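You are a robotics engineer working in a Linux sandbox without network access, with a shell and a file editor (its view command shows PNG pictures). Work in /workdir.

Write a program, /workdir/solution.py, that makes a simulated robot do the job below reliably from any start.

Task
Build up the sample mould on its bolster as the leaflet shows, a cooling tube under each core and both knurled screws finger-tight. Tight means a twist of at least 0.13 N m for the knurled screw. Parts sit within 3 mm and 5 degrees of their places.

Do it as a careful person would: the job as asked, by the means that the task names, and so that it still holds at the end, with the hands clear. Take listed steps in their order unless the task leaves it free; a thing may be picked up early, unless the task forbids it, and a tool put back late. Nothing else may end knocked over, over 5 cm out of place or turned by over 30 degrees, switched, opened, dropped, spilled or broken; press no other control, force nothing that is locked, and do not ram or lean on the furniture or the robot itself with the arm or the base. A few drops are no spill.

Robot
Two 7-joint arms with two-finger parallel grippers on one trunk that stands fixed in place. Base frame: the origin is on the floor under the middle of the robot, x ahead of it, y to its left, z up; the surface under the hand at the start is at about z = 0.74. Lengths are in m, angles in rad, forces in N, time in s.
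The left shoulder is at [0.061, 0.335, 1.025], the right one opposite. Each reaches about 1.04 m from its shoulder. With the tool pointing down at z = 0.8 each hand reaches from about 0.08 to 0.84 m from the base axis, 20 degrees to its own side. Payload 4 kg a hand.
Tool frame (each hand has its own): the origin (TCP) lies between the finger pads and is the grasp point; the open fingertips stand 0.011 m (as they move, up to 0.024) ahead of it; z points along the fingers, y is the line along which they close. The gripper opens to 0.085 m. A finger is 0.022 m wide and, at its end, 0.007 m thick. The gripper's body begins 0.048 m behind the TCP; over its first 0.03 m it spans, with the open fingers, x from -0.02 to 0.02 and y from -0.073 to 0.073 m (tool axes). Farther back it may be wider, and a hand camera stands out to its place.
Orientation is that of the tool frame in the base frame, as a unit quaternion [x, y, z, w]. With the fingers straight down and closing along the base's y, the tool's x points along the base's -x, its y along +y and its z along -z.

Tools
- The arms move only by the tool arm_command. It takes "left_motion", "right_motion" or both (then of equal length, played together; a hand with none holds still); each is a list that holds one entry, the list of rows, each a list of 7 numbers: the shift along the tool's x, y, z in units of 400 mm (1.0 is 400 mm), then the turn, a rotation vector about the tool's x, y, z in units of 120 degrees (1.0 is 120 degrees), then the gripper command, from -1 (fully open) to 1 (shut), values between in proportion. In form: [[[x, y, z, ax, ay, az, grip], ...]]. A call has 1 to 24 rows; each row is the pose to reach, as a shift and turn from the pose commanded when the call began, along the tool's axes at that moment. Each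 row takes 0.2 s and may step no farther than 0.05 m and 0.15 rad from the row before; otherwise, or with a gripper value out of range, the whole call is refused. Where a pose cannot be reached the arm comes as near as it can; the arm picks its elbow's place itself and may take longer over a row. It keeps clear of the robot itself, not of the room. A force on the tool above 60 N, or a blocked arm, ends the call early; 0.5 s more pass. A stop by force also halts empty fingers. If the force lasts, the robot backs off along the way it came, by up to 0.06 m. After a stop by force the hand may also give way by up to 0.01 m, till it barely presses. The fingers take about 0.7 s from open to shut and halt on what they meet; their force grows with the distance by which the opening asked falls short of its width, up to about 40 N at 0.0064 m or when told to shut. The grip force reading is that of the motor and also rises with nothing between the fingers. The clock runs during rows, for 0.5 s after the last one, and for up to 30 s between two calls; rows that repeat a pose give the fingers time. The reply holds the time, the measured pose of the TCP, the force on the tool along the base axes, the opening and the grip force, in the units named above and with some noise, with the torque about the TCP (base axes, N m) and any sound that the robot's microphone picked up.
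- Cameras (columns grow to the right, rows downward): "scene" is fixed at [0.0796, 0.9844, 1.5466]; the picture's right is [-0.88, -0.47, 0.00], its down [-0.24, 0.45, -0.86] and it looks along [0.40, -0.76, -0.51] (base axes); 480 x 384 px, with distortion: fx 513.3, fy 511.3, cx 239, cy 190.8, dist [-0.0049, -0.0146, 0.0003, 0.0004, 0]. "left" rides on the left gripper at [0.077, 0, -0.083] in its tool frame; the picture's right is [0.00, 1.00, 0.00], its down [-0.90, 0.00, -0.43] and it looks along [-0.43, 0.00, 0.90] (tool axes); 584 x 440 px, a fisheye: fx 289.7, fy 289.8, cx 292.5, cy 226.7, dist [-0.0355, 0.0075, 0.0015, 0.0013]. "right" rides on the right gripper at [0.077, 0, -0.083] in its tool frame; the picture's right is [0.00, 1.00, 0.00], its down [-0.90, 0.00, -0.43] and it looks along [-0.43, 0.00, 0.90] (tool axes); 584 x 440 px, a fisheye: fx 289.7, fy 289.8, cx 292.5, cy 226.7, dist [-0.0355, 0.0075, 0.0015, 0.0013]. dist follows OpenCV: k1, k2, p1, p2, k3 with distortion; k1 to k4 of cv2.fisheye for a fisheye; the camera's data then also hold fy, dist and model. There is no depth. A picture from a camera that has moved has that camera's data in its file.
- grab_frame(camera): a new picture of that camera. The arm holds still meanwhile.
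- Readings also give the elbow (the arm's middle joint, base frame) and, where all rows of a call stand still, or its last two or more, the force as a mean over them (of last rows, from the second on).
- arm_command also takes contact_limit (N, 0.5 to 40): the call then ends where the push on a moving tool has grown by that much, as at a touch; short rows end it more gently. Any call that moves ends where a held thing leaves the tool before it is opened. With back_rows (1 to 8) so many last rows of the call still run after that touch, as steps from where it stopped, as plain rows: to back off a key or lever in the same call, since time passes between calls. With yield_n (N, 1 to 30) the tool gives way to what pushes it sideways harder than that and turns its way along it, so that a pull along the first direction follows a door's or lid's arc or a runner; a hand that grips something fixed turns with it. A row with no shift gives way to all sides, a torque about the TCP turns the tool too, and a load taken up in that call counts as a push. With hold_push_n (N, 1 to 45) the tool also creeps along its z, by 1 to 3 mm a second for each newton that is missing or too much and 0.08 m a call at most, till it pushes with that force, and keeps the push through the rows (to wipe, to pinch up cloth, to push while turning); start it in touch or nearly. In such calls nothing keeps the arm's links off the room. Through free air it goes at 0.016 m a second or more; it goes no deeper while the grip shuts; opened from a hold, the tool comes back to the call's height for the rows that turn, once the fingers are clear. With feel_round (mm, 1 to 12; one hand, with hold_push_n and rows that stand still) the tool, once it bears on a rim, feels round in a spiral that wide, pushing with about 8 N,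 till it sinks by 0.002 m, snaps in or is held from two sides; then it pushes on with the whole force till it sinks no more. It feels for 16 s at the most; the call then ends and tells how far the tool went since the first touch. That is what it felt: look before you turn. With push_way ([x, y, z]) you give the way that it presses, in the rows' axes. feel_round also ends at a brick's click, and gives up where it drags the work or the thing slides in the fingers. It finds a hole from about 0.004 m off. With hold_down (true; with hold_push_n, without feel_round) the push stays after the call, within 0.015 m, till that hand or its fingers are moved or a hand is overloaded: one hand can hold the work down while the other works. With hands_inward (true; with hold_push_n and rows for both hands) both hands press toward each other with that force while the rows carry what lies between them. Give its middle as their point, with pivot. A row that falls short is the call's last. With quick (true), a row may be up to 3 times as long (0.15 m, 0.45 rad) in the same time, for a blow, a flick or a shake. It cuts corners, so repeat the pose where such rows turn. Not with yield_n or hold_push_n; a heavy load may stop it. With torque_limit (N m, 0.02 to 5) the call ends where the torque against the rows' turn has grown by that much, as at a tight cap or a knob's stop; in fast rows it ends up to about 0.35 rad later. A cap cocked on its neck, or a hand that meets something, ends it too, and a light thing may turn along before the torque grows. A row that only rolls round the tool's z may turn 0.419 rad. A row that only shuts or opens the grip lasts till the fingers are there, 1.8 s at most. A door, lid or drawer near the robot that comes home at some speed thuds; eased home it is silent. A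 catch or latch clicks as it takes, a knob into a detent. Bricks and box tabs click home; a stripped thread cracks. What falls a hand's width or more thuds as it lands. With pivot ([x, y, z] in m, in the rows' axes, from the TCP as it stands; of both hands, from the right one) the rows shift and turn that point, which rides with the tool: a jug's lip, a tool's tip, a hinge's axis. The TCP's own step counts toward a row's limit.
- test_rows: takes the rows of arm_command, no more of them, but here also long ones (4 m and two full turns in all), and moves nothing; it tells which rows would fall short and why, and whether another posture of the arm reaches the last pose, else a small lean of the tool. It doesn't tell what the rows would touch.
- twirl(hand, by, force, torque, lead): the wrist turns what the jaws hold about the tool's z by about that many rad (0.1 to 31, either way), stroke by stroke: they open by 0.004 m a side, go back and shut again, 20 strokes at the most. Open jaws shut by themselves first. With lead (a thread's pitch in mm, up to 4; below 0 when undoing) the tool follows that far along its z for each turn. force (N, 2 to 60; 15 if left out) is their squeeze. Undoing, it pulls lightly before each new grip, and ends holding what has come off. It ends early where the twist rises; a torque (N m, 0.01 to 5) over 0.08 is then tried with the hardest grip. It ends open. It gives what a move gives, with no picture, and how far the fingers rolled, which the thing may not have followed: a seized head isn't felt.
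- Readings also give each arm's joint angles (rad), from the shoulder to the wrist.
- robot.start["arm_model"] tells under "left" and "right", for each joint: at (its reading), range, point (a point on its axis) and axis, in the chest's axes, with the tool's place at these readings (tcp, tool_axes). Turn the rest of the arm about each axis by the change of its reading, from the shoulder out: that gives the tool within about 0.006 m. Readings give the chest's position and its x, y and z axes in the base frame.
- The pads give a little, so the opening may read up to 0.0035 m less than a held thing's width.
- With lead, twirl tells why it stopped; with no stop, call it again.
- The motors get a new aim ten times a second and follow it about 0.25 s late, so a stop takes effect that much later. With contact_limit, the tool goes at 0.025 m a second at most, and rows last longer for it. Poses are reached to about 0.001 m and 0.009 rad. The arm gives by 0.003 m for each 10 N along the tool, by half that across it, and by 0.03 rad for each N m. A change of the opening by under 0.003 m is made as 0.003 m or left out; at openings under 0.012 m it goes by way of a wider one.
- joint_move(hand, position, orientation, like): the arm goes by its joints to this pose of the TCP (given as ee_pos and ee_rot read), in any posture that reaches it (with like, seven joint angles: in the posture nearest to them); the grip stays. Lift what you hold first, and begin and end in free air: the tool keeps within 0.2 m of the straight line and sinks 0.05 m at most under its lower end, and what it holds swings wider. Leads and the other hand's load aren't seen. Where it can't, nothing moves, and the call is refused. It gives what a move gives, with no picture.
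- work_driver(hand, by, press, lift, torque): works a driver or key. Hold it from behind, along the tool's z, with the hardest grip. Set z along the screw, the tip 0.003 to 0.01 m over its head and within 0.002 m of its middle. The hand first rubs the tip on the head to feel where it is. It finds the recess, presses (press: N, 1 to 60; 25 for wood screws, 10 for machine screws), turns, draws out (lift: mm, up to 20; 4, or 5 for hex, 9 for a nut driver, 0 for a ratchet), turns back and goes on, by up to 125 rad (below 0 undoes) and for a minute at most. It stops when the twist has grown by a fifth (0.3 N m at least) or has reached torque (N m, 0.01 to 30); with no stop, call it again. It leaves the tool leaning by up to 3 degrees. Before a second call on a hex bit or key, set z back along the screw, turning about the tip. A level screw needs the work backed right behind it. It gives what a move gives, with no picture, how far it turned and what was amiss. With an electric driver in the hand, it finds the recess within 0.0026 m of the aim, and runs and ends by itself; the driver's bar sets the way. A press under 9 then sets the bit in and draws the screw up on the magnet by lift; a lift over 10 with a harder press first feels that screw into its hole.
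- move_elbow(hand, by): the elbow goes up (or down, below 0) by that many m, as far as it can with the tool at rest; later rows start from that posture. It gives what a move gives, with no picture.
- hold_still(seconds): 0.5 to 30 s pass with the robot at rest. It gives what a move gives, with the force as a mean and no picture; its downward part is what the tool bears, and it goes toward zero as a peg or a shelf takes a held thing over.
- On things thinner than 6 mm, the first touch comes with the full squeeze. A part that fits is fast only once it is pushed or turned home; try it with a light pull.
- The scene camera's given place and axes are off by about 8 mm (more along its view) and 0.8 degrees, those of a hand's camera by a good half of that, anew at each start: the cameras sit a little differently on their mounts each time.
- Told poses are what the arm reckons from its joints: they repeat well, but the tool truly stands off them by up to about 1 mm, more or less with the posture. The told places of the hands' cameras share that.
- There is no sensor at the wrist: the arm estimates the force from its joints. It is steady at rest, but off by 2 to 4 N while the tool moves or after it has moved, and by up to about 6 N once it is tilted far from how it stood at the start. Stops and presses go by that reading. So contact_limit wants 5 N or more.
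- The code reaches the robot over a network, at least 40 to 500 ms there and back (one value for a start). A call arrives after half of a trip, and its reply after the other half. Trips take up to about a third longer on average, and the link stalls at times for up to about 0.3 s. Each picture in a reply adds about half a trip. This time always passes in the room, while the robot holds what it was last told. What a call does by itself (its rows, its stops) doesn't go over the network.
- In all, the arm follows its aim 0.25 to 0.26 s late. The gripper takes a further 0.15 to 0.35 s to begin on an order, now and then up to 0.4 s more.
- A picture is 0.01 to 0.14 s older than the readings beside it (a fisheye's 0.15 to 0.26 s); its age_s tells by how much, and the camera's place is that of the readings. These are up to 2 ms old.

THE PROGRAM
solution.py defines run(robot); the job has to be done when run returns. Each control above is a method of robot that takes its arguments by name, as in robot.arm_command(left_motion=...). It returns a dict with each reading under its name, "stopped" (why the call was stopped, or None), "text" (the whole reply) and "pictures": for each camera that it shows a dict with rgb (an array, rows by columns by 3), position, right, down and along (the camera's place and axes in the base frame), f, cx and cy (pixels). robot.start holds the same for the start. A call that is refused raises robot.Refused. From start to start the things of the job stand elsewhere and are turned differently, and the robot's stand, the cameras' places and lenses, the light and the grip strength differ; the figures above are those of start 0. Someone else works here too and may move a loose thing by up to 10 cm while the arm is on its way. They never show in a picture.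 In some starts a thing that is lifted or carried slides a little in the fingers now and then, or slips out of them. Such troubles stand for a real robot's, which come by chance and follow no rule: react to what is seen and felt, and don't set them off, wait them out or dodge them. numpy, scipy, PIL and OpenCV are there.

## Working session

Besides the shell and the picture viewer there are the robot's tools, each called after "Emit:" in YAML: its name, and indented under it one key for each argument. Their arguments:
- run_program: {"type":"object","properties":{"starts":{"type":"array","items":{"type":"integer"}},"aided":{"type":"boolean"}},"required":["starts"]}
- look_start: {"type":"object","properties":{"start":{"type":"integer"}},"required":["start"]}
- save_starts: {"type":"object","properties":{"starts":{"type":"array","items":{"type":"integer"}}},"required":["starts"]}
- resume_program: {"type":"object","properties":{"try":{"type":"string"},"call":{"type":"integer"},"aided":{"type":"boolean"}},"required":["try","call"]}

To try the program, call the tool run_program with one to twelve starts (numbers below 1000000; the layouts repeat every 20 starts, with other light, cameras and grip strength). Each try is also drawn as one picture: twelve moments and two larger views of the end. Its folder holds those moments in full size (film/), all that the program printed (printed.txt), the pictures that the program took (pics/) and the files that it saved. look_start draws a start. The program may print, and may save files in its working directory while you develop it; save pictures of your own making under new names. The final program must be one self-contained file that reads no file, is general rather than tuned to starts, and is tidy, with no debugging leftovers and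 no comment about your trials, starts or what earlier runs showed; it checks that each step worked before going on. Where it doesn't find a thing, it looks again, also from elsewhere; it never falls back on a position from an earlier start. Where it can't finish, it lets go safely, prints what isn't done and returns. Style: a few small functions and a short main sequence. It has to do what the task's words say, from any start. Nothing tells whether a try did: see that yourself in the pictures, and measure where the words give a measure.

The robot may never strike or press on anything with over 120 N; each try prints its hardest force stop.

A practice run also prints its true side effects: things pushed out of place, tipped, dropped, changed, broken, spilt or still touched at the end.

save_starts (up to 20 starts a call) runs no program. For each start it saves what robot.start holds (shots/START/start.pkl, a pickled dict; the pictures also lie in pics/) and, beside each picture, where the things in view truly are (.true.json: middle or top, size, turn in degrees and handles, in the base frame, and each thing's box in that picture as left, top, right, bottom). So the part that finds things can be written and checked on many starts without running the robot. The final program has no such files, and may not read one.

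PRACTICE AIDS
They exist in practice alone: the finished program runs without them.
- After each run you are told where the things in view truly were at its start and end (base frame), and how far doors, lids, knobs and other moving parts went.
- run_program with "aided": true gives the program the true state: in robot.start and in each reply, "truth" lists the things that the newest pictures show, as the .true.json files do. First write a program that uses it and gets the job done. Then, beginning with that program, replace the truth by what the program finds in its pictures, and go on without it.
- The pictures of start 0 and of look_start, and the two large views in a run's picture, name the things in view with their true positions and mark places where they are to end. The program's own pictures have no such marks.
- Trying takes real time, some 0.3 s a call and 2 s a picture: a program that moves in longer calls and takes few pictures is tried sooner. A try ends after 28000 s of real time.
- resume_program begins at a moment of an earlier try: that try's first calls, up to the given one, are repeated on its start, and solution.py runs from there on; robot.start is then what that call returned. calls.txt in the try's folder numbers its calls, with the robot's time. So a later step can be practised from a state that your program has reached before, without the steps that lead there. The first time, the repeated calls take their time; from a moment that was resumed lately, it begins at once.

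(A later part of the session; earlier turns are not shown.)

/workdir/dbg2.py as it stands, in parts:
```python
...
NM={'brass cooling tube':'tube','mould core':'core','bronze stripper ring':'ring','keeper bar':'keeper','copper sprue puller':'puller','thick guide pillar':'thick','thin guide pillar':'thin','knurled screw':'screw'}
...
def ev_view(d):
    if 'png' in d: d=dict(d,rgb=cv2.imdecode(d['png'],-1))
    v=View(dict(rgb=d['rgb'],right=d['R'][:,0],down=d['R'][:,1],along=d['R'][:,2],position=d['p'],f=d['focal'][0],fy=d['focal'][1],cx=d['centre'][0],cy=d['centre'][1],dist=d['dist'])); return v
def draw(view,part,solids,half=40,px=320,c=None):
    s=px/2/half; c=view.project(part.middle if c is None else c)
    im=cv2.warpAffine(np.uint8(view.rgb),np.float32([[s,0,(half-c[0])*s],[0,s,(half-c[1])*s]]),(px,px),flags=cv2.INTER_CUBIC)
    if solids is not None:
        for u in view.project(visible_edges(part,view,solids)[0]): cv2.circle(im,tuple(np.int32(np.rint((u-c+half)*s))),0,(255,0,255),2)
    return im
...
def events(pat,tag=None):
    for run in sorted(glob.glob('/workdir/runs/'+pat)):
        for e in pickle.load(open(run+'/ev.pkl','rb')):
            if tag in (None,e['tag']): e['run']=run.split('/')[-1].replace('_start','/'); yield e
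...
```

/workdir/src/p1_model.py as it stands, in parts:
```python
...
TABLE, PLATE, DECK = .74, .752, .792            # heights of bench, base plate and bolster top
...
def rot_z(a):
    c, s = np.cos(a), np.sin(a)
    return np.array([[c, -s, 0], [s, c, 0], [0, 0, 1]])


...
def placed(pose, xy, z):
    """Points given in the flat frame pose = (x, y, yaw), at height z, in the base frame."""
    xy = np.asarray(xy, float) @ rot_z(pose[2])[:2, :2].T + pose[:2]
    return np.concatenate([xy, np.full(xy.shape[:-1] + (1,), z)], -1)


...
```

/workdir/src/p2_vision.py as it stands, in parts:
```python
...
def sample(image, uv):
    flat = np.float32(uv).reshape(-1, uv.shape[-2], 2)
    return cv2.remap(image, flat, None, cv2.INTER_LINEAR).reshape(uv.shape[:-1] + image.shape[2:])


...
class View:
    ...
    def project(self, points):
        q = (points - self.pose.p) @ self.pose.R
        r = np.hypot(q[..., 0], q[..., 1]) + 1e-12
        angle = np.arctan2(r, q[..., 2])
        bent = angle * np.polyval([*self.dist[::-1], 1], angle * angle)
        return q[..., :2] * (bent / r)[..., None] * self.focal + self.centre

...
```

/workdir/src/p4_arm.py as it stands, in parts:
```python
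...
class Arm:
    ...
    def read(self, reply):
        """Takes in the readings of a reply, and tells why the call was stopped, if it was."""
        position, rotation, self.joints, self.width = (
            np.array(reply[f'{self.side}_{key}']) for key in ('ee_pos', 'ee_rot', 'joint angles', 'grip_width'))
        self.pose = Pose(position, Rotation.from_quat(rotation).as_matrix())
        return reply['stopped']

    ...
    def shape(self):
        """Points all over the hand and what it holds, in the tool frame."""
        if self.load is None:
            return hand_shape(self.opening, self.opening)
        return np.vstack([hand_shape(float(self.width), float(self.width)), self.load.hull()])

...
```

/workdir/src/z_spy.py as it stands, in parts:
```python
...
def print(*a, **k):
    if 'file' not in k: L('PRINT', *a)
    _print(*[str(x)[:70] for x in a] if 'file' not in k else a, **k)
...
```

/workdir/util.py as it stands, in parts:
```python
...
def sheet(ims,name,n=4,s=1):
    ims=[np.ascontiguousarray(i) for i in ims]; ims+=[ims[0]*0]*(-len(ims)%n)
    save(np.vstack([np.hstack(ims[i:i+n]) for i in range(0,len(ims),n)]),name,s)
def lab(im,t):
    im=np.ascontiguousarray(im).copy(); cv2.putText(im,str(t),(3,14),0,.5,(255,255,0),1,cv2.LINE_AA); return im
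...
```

```bash
cd /workdir && cat src/p6*.py src/p7*.py
```

```text
# ------------------------------------------------------------------ the bench

TURNS = np.array([0, .8, -.8, 1.6, -1.6])       # headings to try for a look, from the arm's own
SHARP = .4                                      # edge strength from which a part counts as seen


class Bench:
    """What is known of the things on the bench, and the arms that work there."""

    def __init__(self, robot):
        self.arms = [Arm(robot, 'left'), Arm(robot, 'right')]
        self.bolster, self.leaflet, self.last_look, self.surveys = None, None, None, 0
        self.racks, self.loose, self.seated = [], [], []

    def arm_beside(self, point):
        return self.arms[int(point[1] < 0)]

    def fixtures(self):
        """The solids of all but the loose parts."""
        solids = [FLOOR, *self.racks] + [solid for part in self.seated for solid in part.solids()]
        if self.bolster is not None:
            solids += bolster_solids(self.bolster)
        if self.leaflet is not None:
            solids += leaflet_solids(self.leaflet)
        return solids

    def solids(self, *without):
        return np.array(self.fixtures() + [s for part in self.loose if part not in without for s in part.solids()])

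    def ceiling(self):
        """A height that is safely over all but the leaflet."""
        return max([DECK] + [part.hull()[:, 2].max() for part in self.loose + self.seated]) + .018

    def seat(self, name, xy):
        return Part(name, Pose(placed(self.bolster, xy, DECK + KINDS[name].home), rot_z(self.bolster[2] + np.pi / 2)))

    def missing(self, name):
        return len(KINDS[name].seats) - sum(part.name == name for part in self.loose + self.seated)

    def has_room(self, part):
        """Whether the part can be where it seems: resting on the bench, and not inside something else."""
        offset = part.middle[:2] - self.bolster[:2]
        return (((BENCH[0] < offset) & (offset < BENCH[1])).all()
                and abs(part.bottom - floor_under(self.fixtures(), part.middle)) < .005
                and distances(part.middle[None], self.solids()).min() > .003)

    def take_stock(self, views):
        """Finds the leaflet, the racks and the loose parts anew in these views."""
        low, high = BENCH + self.bolster[:2] + [(-.03, -.02), (0, .02)]
        for view in views:
            view.classify(self.bolster).ignore(part.hull() for part in self.seated)
        self.leaflet, self.loose = spot_leaflet(views, self.bolster), []
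        if self.leaflet is not None:
            views = [view.ignore([leaflet_hull(self.leaflet)]) for view in views]
        self.racks, rated = spot_racks(views, low, high), []
        for colour, guess in spot_parts(views, low, high, list(filter(self.missing, KINDS))):
            if self.has_room(guess):
                nearest = sorted(views, key=lambda view: np.linalg.norm(view.pose.p - guess.middle))[:6]
                showing = [view for view in nearest if sample(view.clear, view.project(guess.hull()[None])).min() > .99]
                part, edges = fit_edges(guess, showing[:3] or nearest[:1], self.solids(), .005, level=True)
                rated.append((colour + 2 * edges.sum() / max(len(edges), 2), part))
        for score, part in sorted(rated, key=lambda pair: -pair[0]):
            if score > 1.25 and self.missing(part.name) and self.has_room(part):
                self.loose.append(part)

    def shows_stranger(self, views, point):
        """Whether the views show, close to the point, a thing that is not known to be there."""
        hulls = [part.hull() for part in self.loose + self.seated]
        hulls += [leaflet_hull(self.leaflet)] * (self.leaflet is not None)
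        views = [view.classify(self.bolster).ignore(hulls) for view in views]
        points, maps = level_map(views, point[:2] - .08, point[:2] + .08, TABLE + .01)
        offset = points[..., :2] - self.bolster[:2]
        unknown = distances(points.reshape(-1, 3), near(self.solids()[1:], point, .2)).min(0, initial=1) > .012
        strange = (sum(maps) > .6) & unknown.reshape(offset.shape[:2]) & ((BENCH[0] + .02 < offset) & (offset < BENCH[1] - .04)).all(-1)
        return ndimage.binary_erosion(strange, np.ones((4, 4))).any()


def hover(bench, arm, pose):
    """The pose raised until hand and load are over everything, and leaning if the arm is too short."""
    pose = pose.raised(max(0, bench.ceiling() - pose.apply(arm.shape())[:, 2].min()))
    if arm.posture(pose) is None:
        return Pose(pose.p, turned(-.07 * rot_z(arm.azimuth(pose.p))[:, 1]) @ pose.R)
    return pose


def clearest(bench, arm, goal, way_by):
    """The least detour, up and toward the shoulder, that keeps the hand clear on its way to the goal."""
    if arm.posture(goal) is None:
        raise Trouble('a pose is out of reach')
    shape, solids, rooms = arm.shape(), bench.solids(), []
    detours = np.outer((0, .03, .07, .13, .22), UP + .6 * unit(arm.shoulder - (arm.pose.p + goal.p) / 2))
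    for detour in detours:
        rooms.append(min((clearances(pose.apply(shape), solids, 1).min() for pose in way_by(detour)), default=-1))
        if rooms[-1] > .009:
            break
    return detours[np.argmax(rooms)]


def carry(bench, arm, goal):
    """Goes to the goal gently and nearly straight, the wrist turning the way that it can."""
    def split(pose, joints):
        lean = Rotation.align_vectors(pose.R[:, 2], -UP)[0].as_rotvec()
        heading, spin = bearing(turned(-lean) @ pose.R[:, 0]) - arm.azimuth(pose.p), -joints[6] * arm.senses[6]
        return np.r_[pose.p, lean, spin + (heading - spin + np.pi) % (2 * np.pi) - np.pi]

    def course(detour, count=24):
        points = np.linspace(split(arm.pose, arm.joints), split(goal, arm.posture(goal)), count + 1)
        points[:, :3] += np.outer(np.sin(np.linspace(0, np.pi, count + 1)), detour)
        return [hover(bench, arm, Pose(x[:3], turned(x[3:6]) @ facing(x[6] + arm.azimuth(x[:3])))) for x in points[1:]]

    detour = clearest(bench, arm, goal, course)
    steps = [a.inverse() @ b for a, b in pairwise(course(detour))]
    pace = max(max(np.linalg.norm(step.p) / .02, np.linalg.norm(turn_of(step.R)) / .075) for step in steps)
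    if stopped := arm.follow(course(detour, int(24 * pace) + 3)):
        raise Trouble(stopped)
    if abs(goal.apply(arm.shape()) - arm.pose.apply(arm.shape())).max() > .012:
        raise Trouble('the arm fell short')


def travel(bench, arm, goal):
    """Takes the empty hand to the goal by the joints, or else as if it carried something."""
    def halts(detour):
        midway = arm.forward((arm.joints + arm.posture(goal)) / 2)
        return [Pose(midway.p + detour, midway.R), goal] if detour.any() else [goal]

    def course(detour):
        joints = [arm.joints] + [arm.posture(pose) for pose in halts(detour)]
        legs = pairwise(joints) if all(angles is not None for angles in joints) else []
        return [arm.forward(angles) for a, b in legs for angles in np.linspace(a, b, int(abs(b - a).max() / .1) + 6)[1:-1]]

    try:
        for pose in halts(clearest(bench, arm, goal, course)):
            if stopped := arm.jump(pose):
                raise Trouble(stopped)
    except Refusal:
        carry(bench, arm, goal)


def park(bench, arm):
    pose = Pose(arm.shoulder + rot_z(1.5 * arm.sign) @ (.33, 0, .05), facing(1.5 * arm.sign))
    if np.linalg.norm(arm.pose.p - pose.p) > .02:
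        travel(bench, arm, pose)


def make_way(bench, arm):
    park(bench, bench.arms[arm is bench.arms[0]])


def vantage(bench, arm, eye, headings, tilts):
    """A clear pose of the tool that brings its camera to the eye or a little above it; None if there is none."""
    for R in (facing(heading, np.radians(tilt)) for heading, tilt in product(headings, tilts)):
        pose = hover(bench, arm, Pose(eye - R @ LENS, R))
        if arm.posture(pose) is not None and clearances(pose.apply(arm.shape()), bench.solids(), 1).min() > .012:
            return pose


def look_from(bench, arm, poses):
    make_way(bench, arm)
    views = []
    for pose in filter(None, poses):
        travel(bench, arm, pose)
        views.append(arm.look())
    return views


def look_down(bench, arm, eyes):
    """Views from those of the places to which the arm can bring its camera."""
    return look_from(bench, arm, [vantage(bench, arm, eye, arm.azimuth(eye) + TURNS, (5, 15, 25, 35, 45)) for eye in eyes])


def look_at(bench, arm, point, headings, slants):
    """Close views of the point from places side by side, with one of these headings if that can be done."""
    height = max(.14, bench.ceiling() + .095 - point[2])
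    for heading in (*headings, *arm.azimuth(point) + TURNS):
        eyes = [point + height * (UP + slant * rot_z(heading)[:, 1]) for slant in slants]
        poses = [vantage(bench, arm, eye, [heading], (0, 12, 24, 36, 48)) for eye in eyes]
        if all(poses):
            return look_from(bench, arm, poses)
    raise Trouble('a place cannot be looked at')


def find_bolster(bench, robot):
    """The rough pose of the bolster, from the first pictures or else from new ones."""
    score, pose = spot_bolster([View(robot.start['pictures'][arm.side]) for arm in bench.arms])
    for x, y in product((.45, .6), (.1, -.1, .3, -.3)):
        if score > .45:
            return pose
        eye = np.array([x, y, 1.15])
        score, pose = spot_bolster(look_down(bench, bench.arm_beside(eye), [eye]))
    raise Trouble('the bolster was not found')


def measure_bolster(bench):
    """Calibrates each hand's camera on the bolster, which also gives its exact pose."""
    poses = []
    for arm in bench.arms:
        views = look_down(bench, arm, placed(bench.bolster, SQUARE * (.1, .1), 1.115))
        middle = placed(bench.bolster, (0, 0), .92)
        middle -= rot_z(arm.azimuth(middle))[:, 0] * max(0, np.hypot(*(middle - arm.shoulder)[:2]) - .68)
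        for heading in arm.azimuth(middle) + np.array([-2.1, -.7, .7, 2.1]):
            eye = middle + facing(heading) @ LENS
            views += look_from(bench, arm, [vantage(bench, arm, eye, (heading, *arm.azimuth(eye) + TURNS), [0])])
        arm.mount, pose, misfit = calibrate(views, bench.bolster)
        if misfit > .4:
            raise Trouble('the cameras could not be calibrated')
        poses.append(pose)
    bench.bolster = np.mean(poses, 0)
    for arm, pose in zip(bench.arms, poses):
        arm.bias[:2] = (pose - bench.bolster)[:2]


def survey(bench):
    """Looks the whole bench over, each time from somewhat different places."""
    shift = rot_z(2.4 * bench.surveys)[:2, 0] * .04 * (bench.surveys > 0)
    views = []
    for arm in bench.arms[::-1]:
        places = [(x, y * arm.sign) for i, x in enumerate((-.15, .01, .17)) for y in (.46, .27, .08)[::(-1) ** i]]
        views += look_down(bench, arm, placed(bench.bolster, places + shift, 1.115))
    bench.take_stock(views)
    bench.surveys += 1


def look_at_bolster(bench, arm):
    return look_at(bench, arm, placed(bench.bolster, (.015, 0), DECK + .04), [bench.bolster[2]], (.55, 0, -.55))


def best_fit(guesses, views, solids, reach, level):
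    """The best of the guesses once they are fitted to the views, and its mean edge strength."""
    part, edges = max((fit_edges(guess, views, solids, reach, level) for guess in guesses), key=lambda fit: fit[1].mean())
    return part, edges.mean()


def inspect(bench, arm, part, heading):
    """Close views of the part, and the part as they show it; None if it is not there."""
    solids, floor, yaw = bench.solids(part), floor_under(bench.fixtures(), part.middle), bearing(part.axis)
    top = np.r_[part.middle[:2], part.hull()[:, 2].max()]
    if not part.lying:
        views = look_at(bench, arm, top, [heading], (.3, -.3))
        found, score = best_fit([part], views, solids, .007, False)
        found = found.raised((floor - found.bottom) * (abs(floor - found.bottom) < .004))
        return views, found if score > SHARP else None
    along = sorted((yaw, yaw + np.pi), key=lambda way: -np.cos(way - heading))
    views = look_at(bench, arm, top, along, (.5, 0, -.5))
    counts = [len(visible_edges(part, view, solids)[0]) for view in views]
    showing = [view for view, count in zip(views, counts) if count >= .4 * max(counts)]
    resting = [lying(part.name, part.middle + rolled * part.pose.R[:, 1], way, np.radians(slope), floor)
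               for way, slope, rolled in product(along, part.kind.rests, (0, .009, -.009))]
    found, score = best_fit(resting, showing, solids, .007, True)
    leaning, rival = best_fit([part, found], showing, solids, .007, False)
    if rival > score + .04 and leaning.bottom > TABLE - .002:
        found, score = leaning, rival
    return views, found if score > SHARP else None


def search_bolster(bench):
    """Looks on the bolster for a part that has fallen there."""
    arm, before = bench.last_look
    after = look_at_bolster(bench, arm)
    return False
# ------------------------------------------------------------------ the job

def rise(bench, arm):
    arm.slide(hover(bench, arm, arm.pose))


def let_go(bench, arm):
    """Opens the fingers just enough, lifts the hand clear and opens them wide."""
    arm.grip(min(arm.width + RELEASE + MM, OPEN))
    arm.load = None
    rise(bench, arm)
    arm.grip(OPEN)


def holds(move):
    return abs(move.arm.width - move.width) < .003


def check_grip(move):
    if not holds(move):
        raise Trouble(f'the {move.part.kind.title} is not in the fingers')


def reach_for(bench, arm, pose, opening):
    """Brings the open fingers down on both sides of a part."""
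    make_way(bench, arm)
    arm.grip(opening)
    travel(bench, arm, hover(bench, arm, pose))
    if arm.slide(pose, step=.004, contact_limit=8) and arm.pose.p[2] > pose.p[2] + .002:
        raise Trouble('the fingers met something on their way down')


def pick_up(bench, move):
    arm = move.arm
    reach_for(bench, arm, move.pick, move.width + APPROACH)
    arm.grip(0)
    bench.loose.remove(move.part)
    check_grip(move)
    arm.load = Part(move.part.name, move.pick.inverse() @ move.part.pose)
    rise(bench, arm)
    check_grip(move)


def lower(move, place):
    """Lowers the held part till it bears; true if it has come down as far as it should."""
    move.arm.slide(move.arm.pose.raised(place.p[2] - .003 - move.arm.pose.p[2]), step=.002, contact_limit=6)
    check_grip(move)
    return move.arm.pose.p[2] < place.p[2] + .007


def set_down(bench, move, place):
    """Puts the held part down on the bench."""
    carry(bench, move.arm, hover(bench, move.arm, place))
    move.arm.slide(place.raised(.02))
    lower(move, place)
    let_go(bench, move.arm)


def insert(bench, move):
    """Eases the held part into its seat, feeling for the hole if it lands on the rim."""
    arm, kind, place = move.arm, move.part.kind, Pose(move.place.p + move.arm.bias, move.place.R)
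    carry(bench, arm, hover(bench, arm, place))
    arm.slide(place.raised(kind.rim - kind.home - kind.early + .007))
    for _ in range(4):
        if lower(move, place):
            return let_go(bench, arm)
        arm.slide(arm.pose, hold_push_n=12, feel_round=4, push_way=(-UP @ arm.pose.R).tolist())
    raise Trouble(f'the {kind.title} did not go in')


def shift(bench, move):
    """Does the move; if that fails with the part still in the fingers, puts it back."""
    pick_up(bench, move)
    try:
        if move.seats:
            return insert(bench, move)
        set_down(bench, move, move.place)
        bench.loose.append(move.goal)
    except Trouble:
        if holds(move):
            rise(bench, move.arm)
            set_down(bench, move, move.pick)
        raise


def tighten(bench, screw):
    """Twirls a screw that stands in its hole down until it is tight."""
    head = screw.at(.0245 + fingertip(screw.kind.width))
    arm = min(bench.arms, key=lambda arm: np.linalg.norm(head - arm.shoulder))
    reach_for(bench, arm, Pose(head + arm.bias, facing(arm.azimuth(head))), screw.kind.width + .008)
    for _ in range(4):
        if 'twist' in (arm.call('twirl', hand=arm.side, by=31, force=15, torque=.25, lead=1.5) or ''):
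            rise(bench, arm)
            return arm.grip(OPEN)
    raise Trouble('a knurled screw did not get tight')


def confirm(bench, arm, seat):
    """Sees that the part sits in its seat, and keeps the views to tell what changes on the bolster."""
    views = look_at_bolster(bench, arm)
    part, score = best_fit([seat], views, bench.solids(), .007, False)
    if score < SHARP or abs(part.pose.p - seat.pose.p).max() > .004:
        raise Trouble(f'the {seat.kind.title} does not sit in its place')
    bench.seated.append(seat)
    bench.last_look = arm, views


def next_move(bench, seat):
    """The best move toward filling the seat, planned from a close look at the part that it takes."""
    seen = []
    while move := plan(bench, seat, seen):
        if move.part in seen:
            return move
        views, part = inspect(bench, move.arm, move.part, bearing(move.pick.R[:, 0]))
        if part is None:
            raise Trouble(f'a {move.part.kind.title} is no longer where it was')
        bench.loose[bench.loose.index(move.part)] = part
        seen.append(part)
        if bench.shows_stranger(views, part.middle):
            raise Trouble('something has been moved')
    raise Trouble(f'no {seat.kind.title} can be reached')


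def recover(bench):
    """Frees the hands and finds out where things are now."""
    for arm in bench.arms:
        if arm.opening < OPEN:
            let_go(bench, arm)
    search_bolster(bench) or survey(bench)


def install(bench, seat):
    """Brings a part of its kind into the seat, by way of other places if need be."""
    setbacks, upset = 0, False
    for _ in range(20):
        try:
            if upset:
                recover(bench)
            upset, move = False, next_move(bench, seat)
            shift(bench, move)
            if move.seats:
                if seat.name == 'screw':
                    tighten(bench, move.goal)
                return confirm(bench, move.arm, seat)
        except Trouble as trouble:
            print('Setback:', trouble)
            setbacks, upset = setbacks + 1, True
            if setbacks == 8:
                break
    raise Trouble(f'a {seat.kind.title} could not be put in')


def run(robot):
    bench = Bench(robot)
    try:
        bench.bolster = find_bolster(bench, robot)
        measure_bolster(bench)
        survey(bench)
        bench.last_look = bench.arms[0], look_at_bolster(bench, bench.arms[0])
        for name, kind in KINDS.items():
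            for xy in kind.seats:
                install(bench, bench.seat(name, xy))
    except Trouble as trouble:
        print('Not done:', trouble)
    for arm in bench.arms:
        park(bench, arm)
```

```bash
cd /workdir && cat src/z_spy.py src/z_data.py dbg2.py lg.py ed.py; ls runs; cat t19.py
```

```text
# ---- development wrapper
import time as _time, pickle as _pickle, traceback as _tb
_log = open('log.txt', 'w'); _ev = []; _S = {'truth': [], 'pic': -1, 't': 0, 'n': 0}
def L(*a): print(f"[{_S['n']} {_S['t']:.0f}s]", *a, file=_log, flush=True)
def _r(x, k=1e3, d=1): return np.round(np.asarray(x, float) * k, d).tolist()
_NM = {'brass cooling tube': 'tube', 'mould core': 'core', 'bronze stripper ring': 'ring', 'keeper bar': 'keeper', 'copper sprue puller': 'puller', 'thick guide pillar': 'thick', 'thin guide pillar': 'thin', 'knurled screw': 'screw'}
def _true(part):
    ts = [t for t in _S['truth'] if _NM.get(t['name']) == part.name]
    if not ts: return ''
    t = min(ts, key=lambda t: np.linalg.norm(t['centre'] - part.middle))
    return f"err {_r(part.middle - t['centre'])} tilt {t.get('tilt')}" if np.linalg.norm(t['centre'] - part.middle) < .06 else ''
def _deg(x): return round(float(np.degrees(np.arccos(np.clip(x, -1, 1)))))
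def _pack(views):
    return [dict(png=cv2.imencode('.png', np.uint8(v.rgb))[1], p=v.pose.p, R=v.pose.R, focal=v.focal, centre=v.centre, dist=v.dist) for v in views]
def _pp(p): return p and (p.name, p.pose.p, p.pose.R)
def _state(b): return dict(n=_S['n'], truth=_S['truth'], bolster=b.bolster, leaflet=b.leaflet, racks=list(b.racks), loose=[_pp(p) for p in b.loose], seated=[_pp(p) for p in b.seated])
class _Spy:
    def __init__(s, robot): s._r = robot; s.start = robot.start; s.Refused = robot.Refused
    def __getattr__(s, name):
        def call(**kw):
            try: r = getattr(s._r, name)(**kw)
            except s._r.Refused as e:
                L('REFUSED', name, str(e)[:100], {k: _r(v, 1, 2) for k, v in kw.items() if k in ('position', 'like')}, _S.get('joints')); raise
            _S['n'] += 1; _S['t'] = r.get('t', _S['t'])
            if r.get('truth') and r.get('pictures'): _S['truth'] = r['truth']
            side = kw.get('hand') or ('left' if 'left_motion' in kw else 'right' if 'right_motion' in kw else None)
            _S['joints'] = [r.get(k + '_joint angles') for k in ('left', 'right')]
            opts = {k: v for k, v in kw.items() if k not in ('hand', 'position', 'orientation', 'like', 'left_motion', 'right_motion', 'push_way')}
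            if side and (opts or r.get('stopped')):
                L('   ', name, side[0], opts, _r(r[side + '_ee_pos']), 'F', r[side + '_force'], 'w', r[side + '_grip_width'], '|', (r.get('stopped') or '')[:90])
            extra = [l for l in r['text'].split('\n') if any(w in l for w in ('sound', 'thud', 'crack', 'click', 'short', 'rolled', 'went since'))]
            if extra: L('       ', ' '.join(extra)[:200])
            return r
        return call
def _wrap(name, after=None, before=None):
    f = globals()[name]
    def g(*a, **k):
        if before: before(*a, **k)
        t = _time.process_time(); r = f(*a, **k); _S['cpu'] = _time.process_time() - t
        if after: after(r, *a, **k)
        return r
    globals()[name] = g
_wrap('best_fit', lambda r, *a: _S.setdefault('fits', []).append(r))
def _ins(r, bench, arm, part, heading):
    views, found = r; sc = _r([f[1] for f in _S.pop('fits', [])], 1, 2)
    if found: L('inspect', part.name, 'shift', _r(found.middle - part.middle), 'lean', _deg(found.axis[2]), sc, _true(found))
    else: L('inspect', part.name, 'NOT FOUND', _r(part.middle), sc, _true(part))
    if part.lying or not found or part.bottom > TABLE + .005: _ev.append(dict(_state(bench), tag='inspect', part=_pp(part), found=_pp(found), views=_pack(views)))
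_wrap('inspect', _ins, lambda *a: _S.pop('fits', None))
_wrap('look_at_bolster', lambda r, *a: _S.__setitem__('deck', r))
_confirm = confirm
def confirm(bench, arm, seat):
    try: _confirm(bench, arm, seat)
    except Trouble:
        _ev.append(dict(_state(bench), tag='confirm', part=_pp(seat), views=_pack(_S['deck']))); raise
    finally:
        p, sc = _S['fits'][-1]; L('confirm', seat.name, _r(p.middle - seat.middle), round(sc, 2), _true(seat))
_wrap('search_bolster', lambda r, b: (L('search_bolster', r), _ev.append(dict(_S['state'], tag='deck', truth=_S['truth'], before=_pack(_S['before']), views=_pack(_S['deck'])))),
      lambda b: _S.update(before=b.last_look[1], state=_state(b)))
_wrap('calibrate', lambda r, *a: L('calibrate', _r(r[0]), _r(r[1]), round(r[2], 2)))
_take = Bench.take_stock
def _take_stock(b, views):
    if b.surveys in (1, 2): _ev.append(dict(_state(b), tag='survey', views=_pack(views)))
    _take(b, views)
Bench.take_stock = _take_stock
_wrap('survey', lambda r, b: L('survey', f"cpu {_S['cpu']:.0f}", 'missing', {k: b.missing(k) for k in KINDS if b.missing(k)}, 'lying', [(p.name, _r(p.middle, d=0)) for p in b.loose if p.lying], 'bolster', _r(b.bolster, d=0)))
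_wrap('pick_up', before=lambda b, m: L('PICK', m.part.name, m.arm.side, 'cost %.2f' % m.cost, 'at', _r(m.pick.p), 'tilt', _deg(-m.pick.R[2, 2]), 'head', _r(bearing(m.pick.R[:, 0]), 57.3, 0), '->', _r(m.place.p), _deg(-m.place.R[2, 2]), _r(bearing(m.place.R[:, 0]), 57.3, 0), 'w', _r(m.width)))
_wrap('check_grip', before=lambda m: holds(m) or L('    width', m.arm.width))
def _carried(r, bench, arm, goal):
    e = goal.inverse() @ arm.pose; dev = arm.joints - arm.posture(goal)
    if np.linalg.norm(e.p) > .003 or abs(dev).max() > .5: L('    carried', _r(e.p), _r(turn_of(e.R)), 'joints off', _r(dev, 1, 1))
_carry = carry
def carry(bench, arm, goal):
    try: _carry(bench, arm, goal)
    finally:
        e = goal.inverse() @ arm.pose
        if np.linalg.norm(e.p) > .004 or np.linalg.norm(turn_of(e.R)) > .02: L('    carried', _r(e.p), _r(turn_of(e.R)), 'joints', _r(arm.joints, 1, 1), _r(arm.posture(goal), 1, 1))
_print = print
def print(*a, **k):
    if 'file' not in k: L('PRINT', *a)
    _print(*[str(x)[:70] for x in a] if 'file' not in k else a, **k)
_sv = survey
def survey(b):
    if b.surveys >= _S.get('max_surveys', 6): raise SystemError('too many surveys')
    _sv(b)
_run = run
def run(robot):
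    try: _run(_Spy(robot))
    except Exception:
        L(_tb.format_exc()); _print(_tb.format_exc()[-60:])
    finally:
        _print('calls', _S['n'], 't', _S['t'], 'cpu', round(_time.process_time())); _pickle.dump(_ev, open('ev.pkl', 'wb'))


def _run(robot):
    bench = Bench(robot); bench.bolster = find_bolster(bench, robot); measure_bolster(bench); survey(bench)
    key = int(round(robot.start['left_ee_pos'][0] * 1e4)); rng = np.random.default_rng(key)
    stage = _STAGES.get(key, 0); L('key', key, 'stage', stage)
    seats = [bench.seat(name, xy) for name, kind in KINDS.items() for xy in kind.seats]
    for seat in seats[:stage]:
        while True:
            move = next_move(bench, seat); shift(bench, move)
            if move.seats: break
        if seat.name == 'screw': tighten(bench, move.goal)
        try: confirm(bench, move.arm, seat)
        except Trouble: bench.seated.append(seat)
        _ev.append(dict(_state(bench), tag='seat', part=_pp(seat), views=_pack(_S['deck'])))
    for seat in seats[stage:stage + 4]:
        while not (move := next_move(bench, seat)).seats: shift(bench, move)
        arm = bench.arms[int(rng.random() < .5)]; before = look_at_bolster(bench, arm); state = _state(bench)
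        pick_up(bench, move); back = unit(move.pick.p - move.place.p) * rng.uniform(0, .06) + rng.normal(size=3) * .006; back[2] = 0
        carry(bench, move.arm, hover(bench, move.arm, Pose(move.place.p + back, move.place.R)))
        move.arm.grip(move.width + .012); move.arm.load = None; move.arm.slide(move.arm.pose.raised(.04)); move.arm.grip(OPEN)
        after = look_at_bolster(bench, arm); L('dropped', seat.name, _r(back))
        _ev.append(dict(state, tag='deck', name=seat.name, truth=_S['truth'], truth0=state['truth'], before=_pack(before), views=_pack(after)))
_shift = shift
def shift(bench, move):
    try: _shift(bench, move)
    except Trouble as e:
        L('PRINT', e); let_go(bench, move.arm); survey(bench); move.goal = move.part
_nm = next_move
def next_move(bench, seat):
    try: return _nm(bench, seat)
    except Trouble as e:
        L('PRINT', e); survey(bench); return _nm(bench, seat)
_STAGES = {4877: 0, 4401: 2, 4996: 4, 5053: 5, 4997: 7, 4853: 8, 4192: 9, 4921: 11, 4998: 13, 4199: 15}
import time,sys,re,os
for f in ('p1_model','p2_vision','p3_fit','p4_arm','p5_plan','p6_bench'): exec(open(f'/workdir/src/{f}.py').read())
import util; from util import start,truth,save,sheet,lab,pickle,json,glob,Image,all_truth
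NM={'brass cooling tube':'tube','mould core':'core','bronze stripper ring':'ring','keeper bar':'keeper','copper sprue puller':'puller','thick guide pillar':'thick','thin guide pillar':'thin','knurled screw':'screw'}
class Rb: pass
def new_bench(n=0):
    r=Rb(); r.start=start(n%20); return Bench(r)
def run_views(run,a,b):
    cal=[json.loads(m) for m in re.findall(r'calibrate (\[.*?\]) ',open(run+'/log.txt').read())]; V=[]
    for f in sorted(glob.glob(run+'/pics/*.png')):
        k,side=os.path.basename(f)[:-4].split('_')
        if a<=int(k)<=b and side!='scene':
            d=json.load(open(f[:-4]+'.json')); d['rgb']=np.array(Image.open(f).convert('RGB'))
            V.append(View(d,np.array(cal[side=='right'])*1e-3)); V[-1].k=int(k)
    return V
def ev_view(d):
    if 'png' in d: d=dict(d,rgb=cv2.imdecode(d['png'],-1))
    v=View(dict(rgb=d['rgb'],right=d['R'][:,0],down=d['R'][:,1],along=d['R'][:,2],position=d['p'],f=d['focal'][0],fy=d['focal'][1],cx=d['centre'][0],cy=d['centre'][1],dist=d['dist'])); return v
def draw(view,part,solids,half=40,px=320,c=None):
    s=px/2/half; c=view.project(part.middle if c is None else c)
    im=cv2.warpAffine(np.uint8(view.rgb),np.float32([[s,0,(half-c[0])*s],[0,s,(half-c[1])*s]]),(px,px),flags=cv2.INTER_CUBIC)
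    if solids is not None:
        for u in view.project(visible_edges(part,view,solids)[0]): cv2.circle(im,tuple(np.int32(np.rint((u-c+half)*s))),0,(255,0,255),2)
    return im
def topmap(solids,c,half=.1,px=320,pts=None):
    g=grid(c[:2]-half,c[:2]+half,2*half/px,TABLE)[::-1,::-1]; S=np.array(solids)[1:]
    d=distances(g.reshape(-1,3),S); h=np.where(d<0,S[:,6:7],TABLE).max(0).reshape(g.shape[:2])
    im=cv2.applyColorMap(np.uint8(np.clip((h-TABLE)/.1,0,1)**.6*255),cv2.COLORMAP_VIRIDIS)[...,::-1].copy()
    if pts is not None:
        for p in pts: cv2.circle(im,(int((c[1]+half-p[1])/2/half*px),int((c[0]+half-p[0])/2/half*px)),1,(255,0,0),-1)
    return im[:px,:px]

def P(t): return t and Part(t[0],Pose(t[1],t[2]))
def events(pat,tag=None):
    for run in sorted(glob.glob('/workdir/runs/'+pat)):
        for e in pickle.load(open(run+'/ev.pkl','rb')):
            if tag in (None,e['tag']): e['run']=run.split('/')[-1].replace('_start','/'); yield e
def ev_bench(e):
    B=new_bench(); B.bolster,B.leaflet,B.racks=e['bolster'],e['leaflet'],e['racks']; B.loose=[P(t) for t in e['loose']]; B.seated=[P(t) for t in e['seated']]; return B
import re,sys,glob
def short(l):
    l=re.sub(r"arm_command |stopped (in row \d+ )?\((left|right) hand\): |(left|right) joints allow a turn about the tool's z of: \[[^]]*\]|; the comm.*| \d+s(?=\])|F \[.*?\] |bolster \[.*|cpu \d+ |missing \{\} |'|,",'',l)
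    l=l.replace("{contact_limit: 6}","lower").replace("{contact_limit: 8}","reach").replace('Setback: ','').replace('{} ','')
    l=re.sub(r"the force on the tool.*",'TOUCH',l); l=re.sub(r"\{hold_push_n.*?\}",'feel',l); l=re.sub(r' +',' ',l); l=re.sub(r'(\d{3})\.\d',r'\1',l); l=re.sub(r'(\d)\.0\b',r'\1',l)
    return l.rstrip()[:150]
if __name__=='__main__':
  before=int(sys.argv[2]) if len(sys.argv)>2 else 3; most=int(sys.argv[3]) if len(sys.argv)>3 else 9
  for d in sorted(glob.glob(f'runs/{sys.argv[1]}')):
    L=[l for l in open(d+'/log.txt') if l.startswith('[') and 'search_bolster False' not in l and 'went since' not in l]; keep=set(); last=None; k=0
    for i,l in enumerate(L):
        if 'PRINT' in l or 'REFUSED' in l:
            msg=l.split(']',1)[1]
            if (msg!=last or 'survey' not in L[i-1]) and k<most: keep|=set(range(max(0,i-before),min(len(L),i+2))); k+=1
            last=msg
    print('==',d)
    for i in sorted(keep): print(short(L[i]))
def sub(f,*pairs):
    p=f'/workdir/src/{f}.py'; s=open(p).read()
    for a,b in zip(pairs[::2],pairs[1::2]):
        assert s.count(a)>=1,(f,a[:60]); s=s.replace(a,b)
    open(p,'w').write(s)
def swap(f,start,end,new):
    p=f'/workdir/src/{f}.py'; s=open(p).read(); a=s.index(start); b=s.index(end,a+1) if end else len(s)
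    open(p,'w').write(s[:a]+new+s[b:])
002_start0
003_start0
004_start0
005_start0
005_start1
005_start2
005_start20
005_start3
005_start4
005_start40
005_start5
006_start0
006_start1
007_start0
007_start1
007_start2
007_start3
007_start4
007_start5
007_start6
007_start7
007_start8
007_start9
008_start10
008_start11
008_start12
008_start13
008_start14
008_start15
008_start16
008_start17
008_start18
008_start19
009_start2
010_start19
010_start6
011_start6
012_start12
012_start19
013_start0
013_start1
013_start2
013_start3
013_start4
013_start5
013_start6
013_start7
013_start8
013_start9
014_start0
014_start1
014_start2
014_start3
014_start4
014_start5
014_start6
014_start7
014_start8
014_start9
015_start10
015_start11
015_start12
015_start13
015_start14
015_start15
015_start16
015_start17
015_start18
015_start19
import time,sys
for f in ('p1_model','p2_vision','p3_fit','p4_arm','p5_plan','p6_bench'): exec(open(f'/workdir/src/{f}.py').read())
from util import *
NM={'brass cooling tube':'tube','mould core':'core','bronze stripper ring':'ring','keeper bar':'keeper','copper sprue puller':'puller','thick guide pillar':'thick','thin guide pillar':'thin','knurled screw':'screw'}
class Rb: pass
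cal=pickle.load(open('cal.pkl','rb'))
for n in map(int,sys.argv[1:]):
    r=Rb(); r.start=start(n); B=Bench(r); B.bolster=cal[n,'left'][6:9]; t0=time.time(); T=all_truth(n)
    V=[View(s['pic'],cal[n,s['hand']][:6]) for s in __import__("util").survey(n) if s['tag']=='survey']
    B.take_stock(V); bad=[]
    for p in B.loose:
        ts=[np.array(t['centre']) for t in T if NM[t['name']]==p.name]
        e=min([np.linalg.norm(t-p.middle) for t in ts],default=1)
        if e>.004 and (len(ts)==len(p.kind.seats) or e<.02): bad.append((p.name,p.lying,round(e*1e3)))
    print(n,round(time.time()-t0),'missing',{k:B.missing(k) for k in KINDS if B.missing(k)},'bad',bad,len(B.racks),flush=True)
    pickle.dump((B.bolster,B.leaflet,B.racks,[(p.name,p.pose.p,p.pose.R) for p in B.loose]),open(f'/tmp/stock{n}.pkl','wb'))
```

```bash
cd /workdir && export OMP_NUM_THREADS=1 OPENBLAS_NUM_THREADS=1 && cat util.py | head -50 && cat > u1.py <<'E'
exec(open('dbg2.py').read())
k=0
for e in events('015*','deck'):
    if 'name' not in e: continue
    ts=[t for t in e['truth'] if NM.get(t['name'])==e['name']]
    b=e['bolster']; out=[]
    for t in ts:
        loc=(np.array(t['centre'])-[*b[:2],DECK])@rot_z(b[2])
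        if abs(loc[0])<.11 and abs(loc[1])<.16: out.append((np.round(loc*1e3).astype(int).tolist(),t.get('tilt')))
    print(k,e['run'],e['name'],'seated',len(e['seated']),out); k+=1
print(e['truth'][0])
E
python u1.py
```

```text
import pickle, json, numpy as np, cv2
from PIL import Image
def start(n): return pickle.load(open(f'/workdir/shots/{n}/start.pkl','rb'))
def truth(n):
    out={}
    for c in ('scene','left','right'):
        for t in json.load(open(f'/workdir/shots/{n}/pics/000_{c}.true.json'))['things']:
            out[(t['name'],tuple(t['centre']))]=t
    return list(out.values())
def save(img,name,s=1,interp=cv2.INTER_CUBIC):
    if s!=1: img=cv2.resize(img,None,fx=s,fy=s,interpolation=interp)
    Image.fromarray(img).save('/workdir/v/'+name+'.png')
def sheet(ims,name,n=4,s=1):
    ims=[np.ascontiguousarray(i) for i in ims]; ims+=[ims[0]*0]*(-len(ims)%n)
    save(np.vstack([np.hstack(ims[i:i+n]) for i in range(0,len(ims),n)]),name,s)
def lab(im,t):
    im=np.ascontiguousarray(im).copy(); cv2.putText(im,str(t),(3,14),0,.5,(255,255,0),1,cv2.LINE_AA); return im
import glob
def survey(n):
    return pickle.load(open(glob.glob(f'/workdir/runs/00[78]_start{n}/shots.pkl')[0],'rb'))
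def all_truth(n):
    out={}
    for t in truth(n): out[(t['name'],tuple(t['centre']))]=t
    for s in survey(n):
        for t in s['truth']: out[(t['name'],tuple(t['centre']))]=t
    return list(out.values())
0 015/10 tube seated 0 [([44, 41, 2], 68)]
1 015/10 tube seated 0 [([44, 41, 2], 68), ([26, -21, 25], 0)]
2 015/10 tube seated 0 [([44, 41, 2], 68), ([26, -21, 25], 0)]
3 015/10 tube seated 0 [([44, 41, 2], 68), ([26, -21, 25], 0), ([-32, -52, 2], 68)]
4 015/11 tube seated 2 [([35, 46, 1], 0), ([35, -46, 1], 0), ([-33, 74, 25], 0)]
5 015/11 tube seated 2 [([35, 46, 1], 0), ([35, -46, 1], 0), ([-33, 74, 25], 0), ([-53, 3, 25], 0)]
6 015/11 puller seated 2 [([-9, -11, 24], 0)]
7 015/11 core seated 2 [([16, 103, 14], 96)]
8 015/13 core seated 5 [([35, 73, 26], 0)]
9 015/13 core seated 5 [([41, -49, 21], 14), ([35, 73, 26], 0)]
10 015/13 core seated 5 [([41, -49, 21], 14), ([35, 73, 26], 0), ([-52, 82, 26], 0)]
11 015/14 core seated 7 [([37, 45, 14], 0), ([-106, 136, -37], 95), ([37, -47, 14], 0)]
12 015/14 core seated 7 [([37, 45, 14], 0), ([-24, 8, 26], 0), ([37, -47, 14], 0)]
13 015/14 keeper seated 7 [([38, -1, 6], 0)]
14 015/14 keeper seated 7 [([38, -1, 6], 0)]
15 015/15 core seated 8 [([35, -44, 14], 0), ([35, 48, 14], 0), ([-37, 48, 14], 0)]
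16 015/15 keeper seated 8 [([34, -22, 45], 0)]
17 015/15 keeper seated 8 [([-8, 71, 17], 13), ([35, -21, 45], 0)]
18 015/15 screw seated 8 []
19 015/16 keeper seated 9 [([30, -19, 45], 0)]
20 015/16 keeper seated 9 [([-39, 6, 45], 0), ([30, -19, 45], 0)]
21 015/16 screw seated 9 []
22 015/16 screw seated 9 []
23 015/17 screw seated 11 []
24 015/18 ring seated 13 []
25 015/18 ring seated 13 [([29, -92, 6], 0)]
26 015/18 ring seated 13 [([29, -92, 6], 0), ([-54, 54, 32], 65)]
27 015/18 ring seated 13 [([29, -92, 6], 0), ([-54, 54, 32], 65)]
28 015/19 ring seated 15 [([37, 46, 18], 0), ([-14, 0, 30], 0), ([37, -45, 18], 0)]
29 015/19 ring seated 15 [([37, 46, 18], 0), ([-14, 0, 30], 0), ([37, -45, 18], 0)]
30 015/19 thick seated 15 []
31 015/19 thin seated 15 []
{'name': 'brass cooling tube', 'centre': [0.606, 0.076, 0.793], 'size': [0.013, 0.013, 0.05], 'yaw': 33.0, 'tilt': 0, 'foot_top_z': [0.768, 0.818]}
```

```bash
cd /workdir && export OMP_NUM_THREADS=1 OPENBLAS_NUM_THREADS=1 && cat > u2.py <<'E'
exec(open('dbg2.py').read())
want=list(map(int,sys.argv[1:])); k=0; ims=[]
for e in events('015*','deck'):
    if 'name' not in e: continue
    if k in want:
        for d in e['views']:
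            v=ev_view(d); ims.append(lab(draw(v,None,None,half=170,px=400,c=placed(e['bolster'],(0,0),DECK+.01)),f"{k} {e['name']}"))
    k+=1
sheet(ims,'deck1',3)
E
python u2.py 0 7 9 26
```

```text
(no output)
```

View /workdir/v/deck1.png

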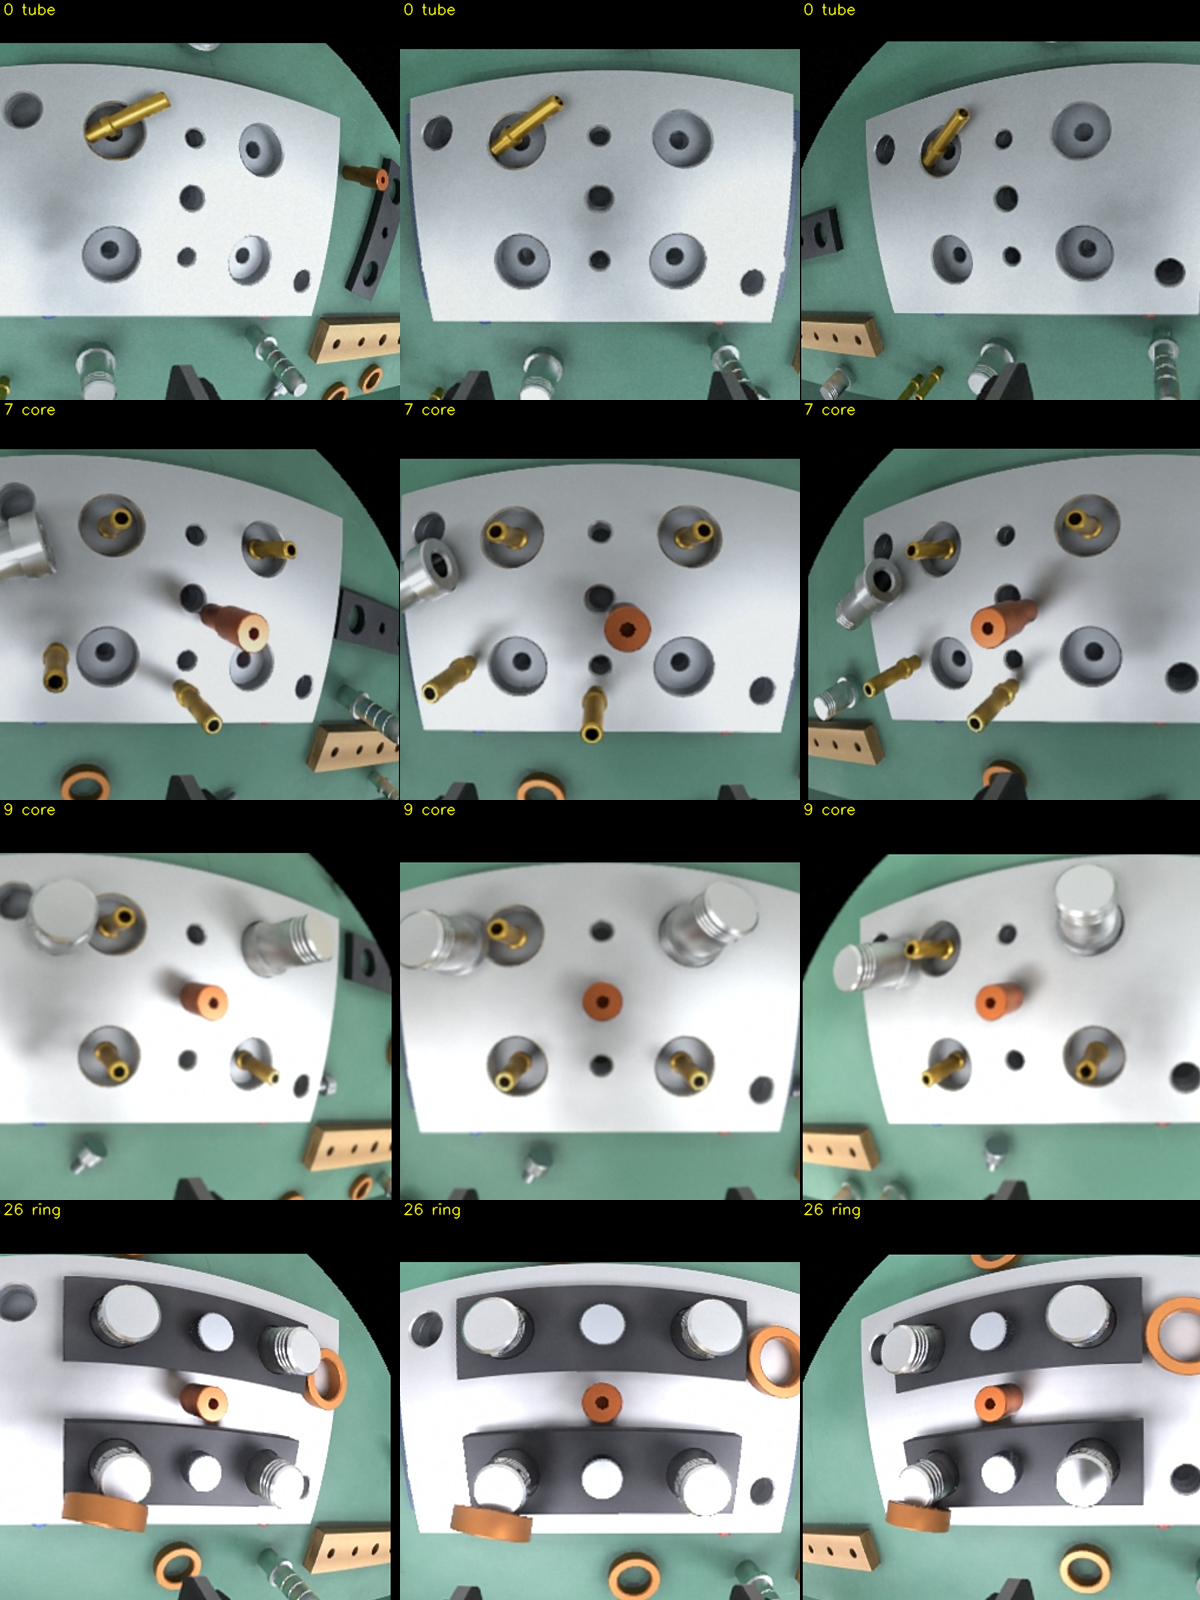

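```bash
cd /workdir && export OMP_NUM_THREADS=1 OPENBLAS_NUM_THREADS=1 && cat > u3.py <<'E'
exec(open('dbg2.py').read())
def rays(view):
    v,u=np.indices(view.rgb.shape[:2]); q=(np.dstack([u,v])-view.centre)/view.focal; bent=np.linalg.norm(q,axis=-1)+1e-9
    a=np.linspace(0,1.6,200); angle=np.interp(bent,a*np.polyval([*view.dist[::-1],1],a*a),a)
    return np.dstack([q*(np.sin(angle)/bent)[...,None],np.cos(angle)])@view.pose.R.T
def change(view,old):
    r=rays(view); pts=view.pose.p+r*((DECK+.015-view.pose.p[2])/np.minimum(r[...,2:],-.05))
    now,then=(np.log(cv2.GaussianBlur(im,(0,0),.8)+20) for im in (view.rgb,sample(old.rgb,old.project(pts))))
    then+=np.median(now-then,(0,1))
    k=np.ones((3,3)); d=now-np.clip(now,cv2.erode(then,k),cv2.dilate(then,k))
    return np.linalg.norm(d,axis=-1)*view.clear
if __name__=='__main__':
  want=list(map(int,sys.argv[1:])); k=0; ims=[]
  for e in events('015*','deck'):
    if 'name' not in e: continue
    if k in want:
        for d,b in list(zip(e['views'],e['before']))[:2]:
            v=ev_view(d); c=placed(e['bolster'],(0,0),DECK+.01); ims.append(lab(draw(v,None,None,half=190,px=300,c=c),f"{k} {e['name']}"))
            v.rgb=np.dstack([np.clip(change(v,ev_view(b))/.3,0,1)*255]*3); ims.append(draw(v,None,None,half=190,px=300,c=c))
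    k+=1
  sheet(ims,'deck1',4)
E
python u3.py 7 8 10 12 17 0
```

```text
(no output)
```

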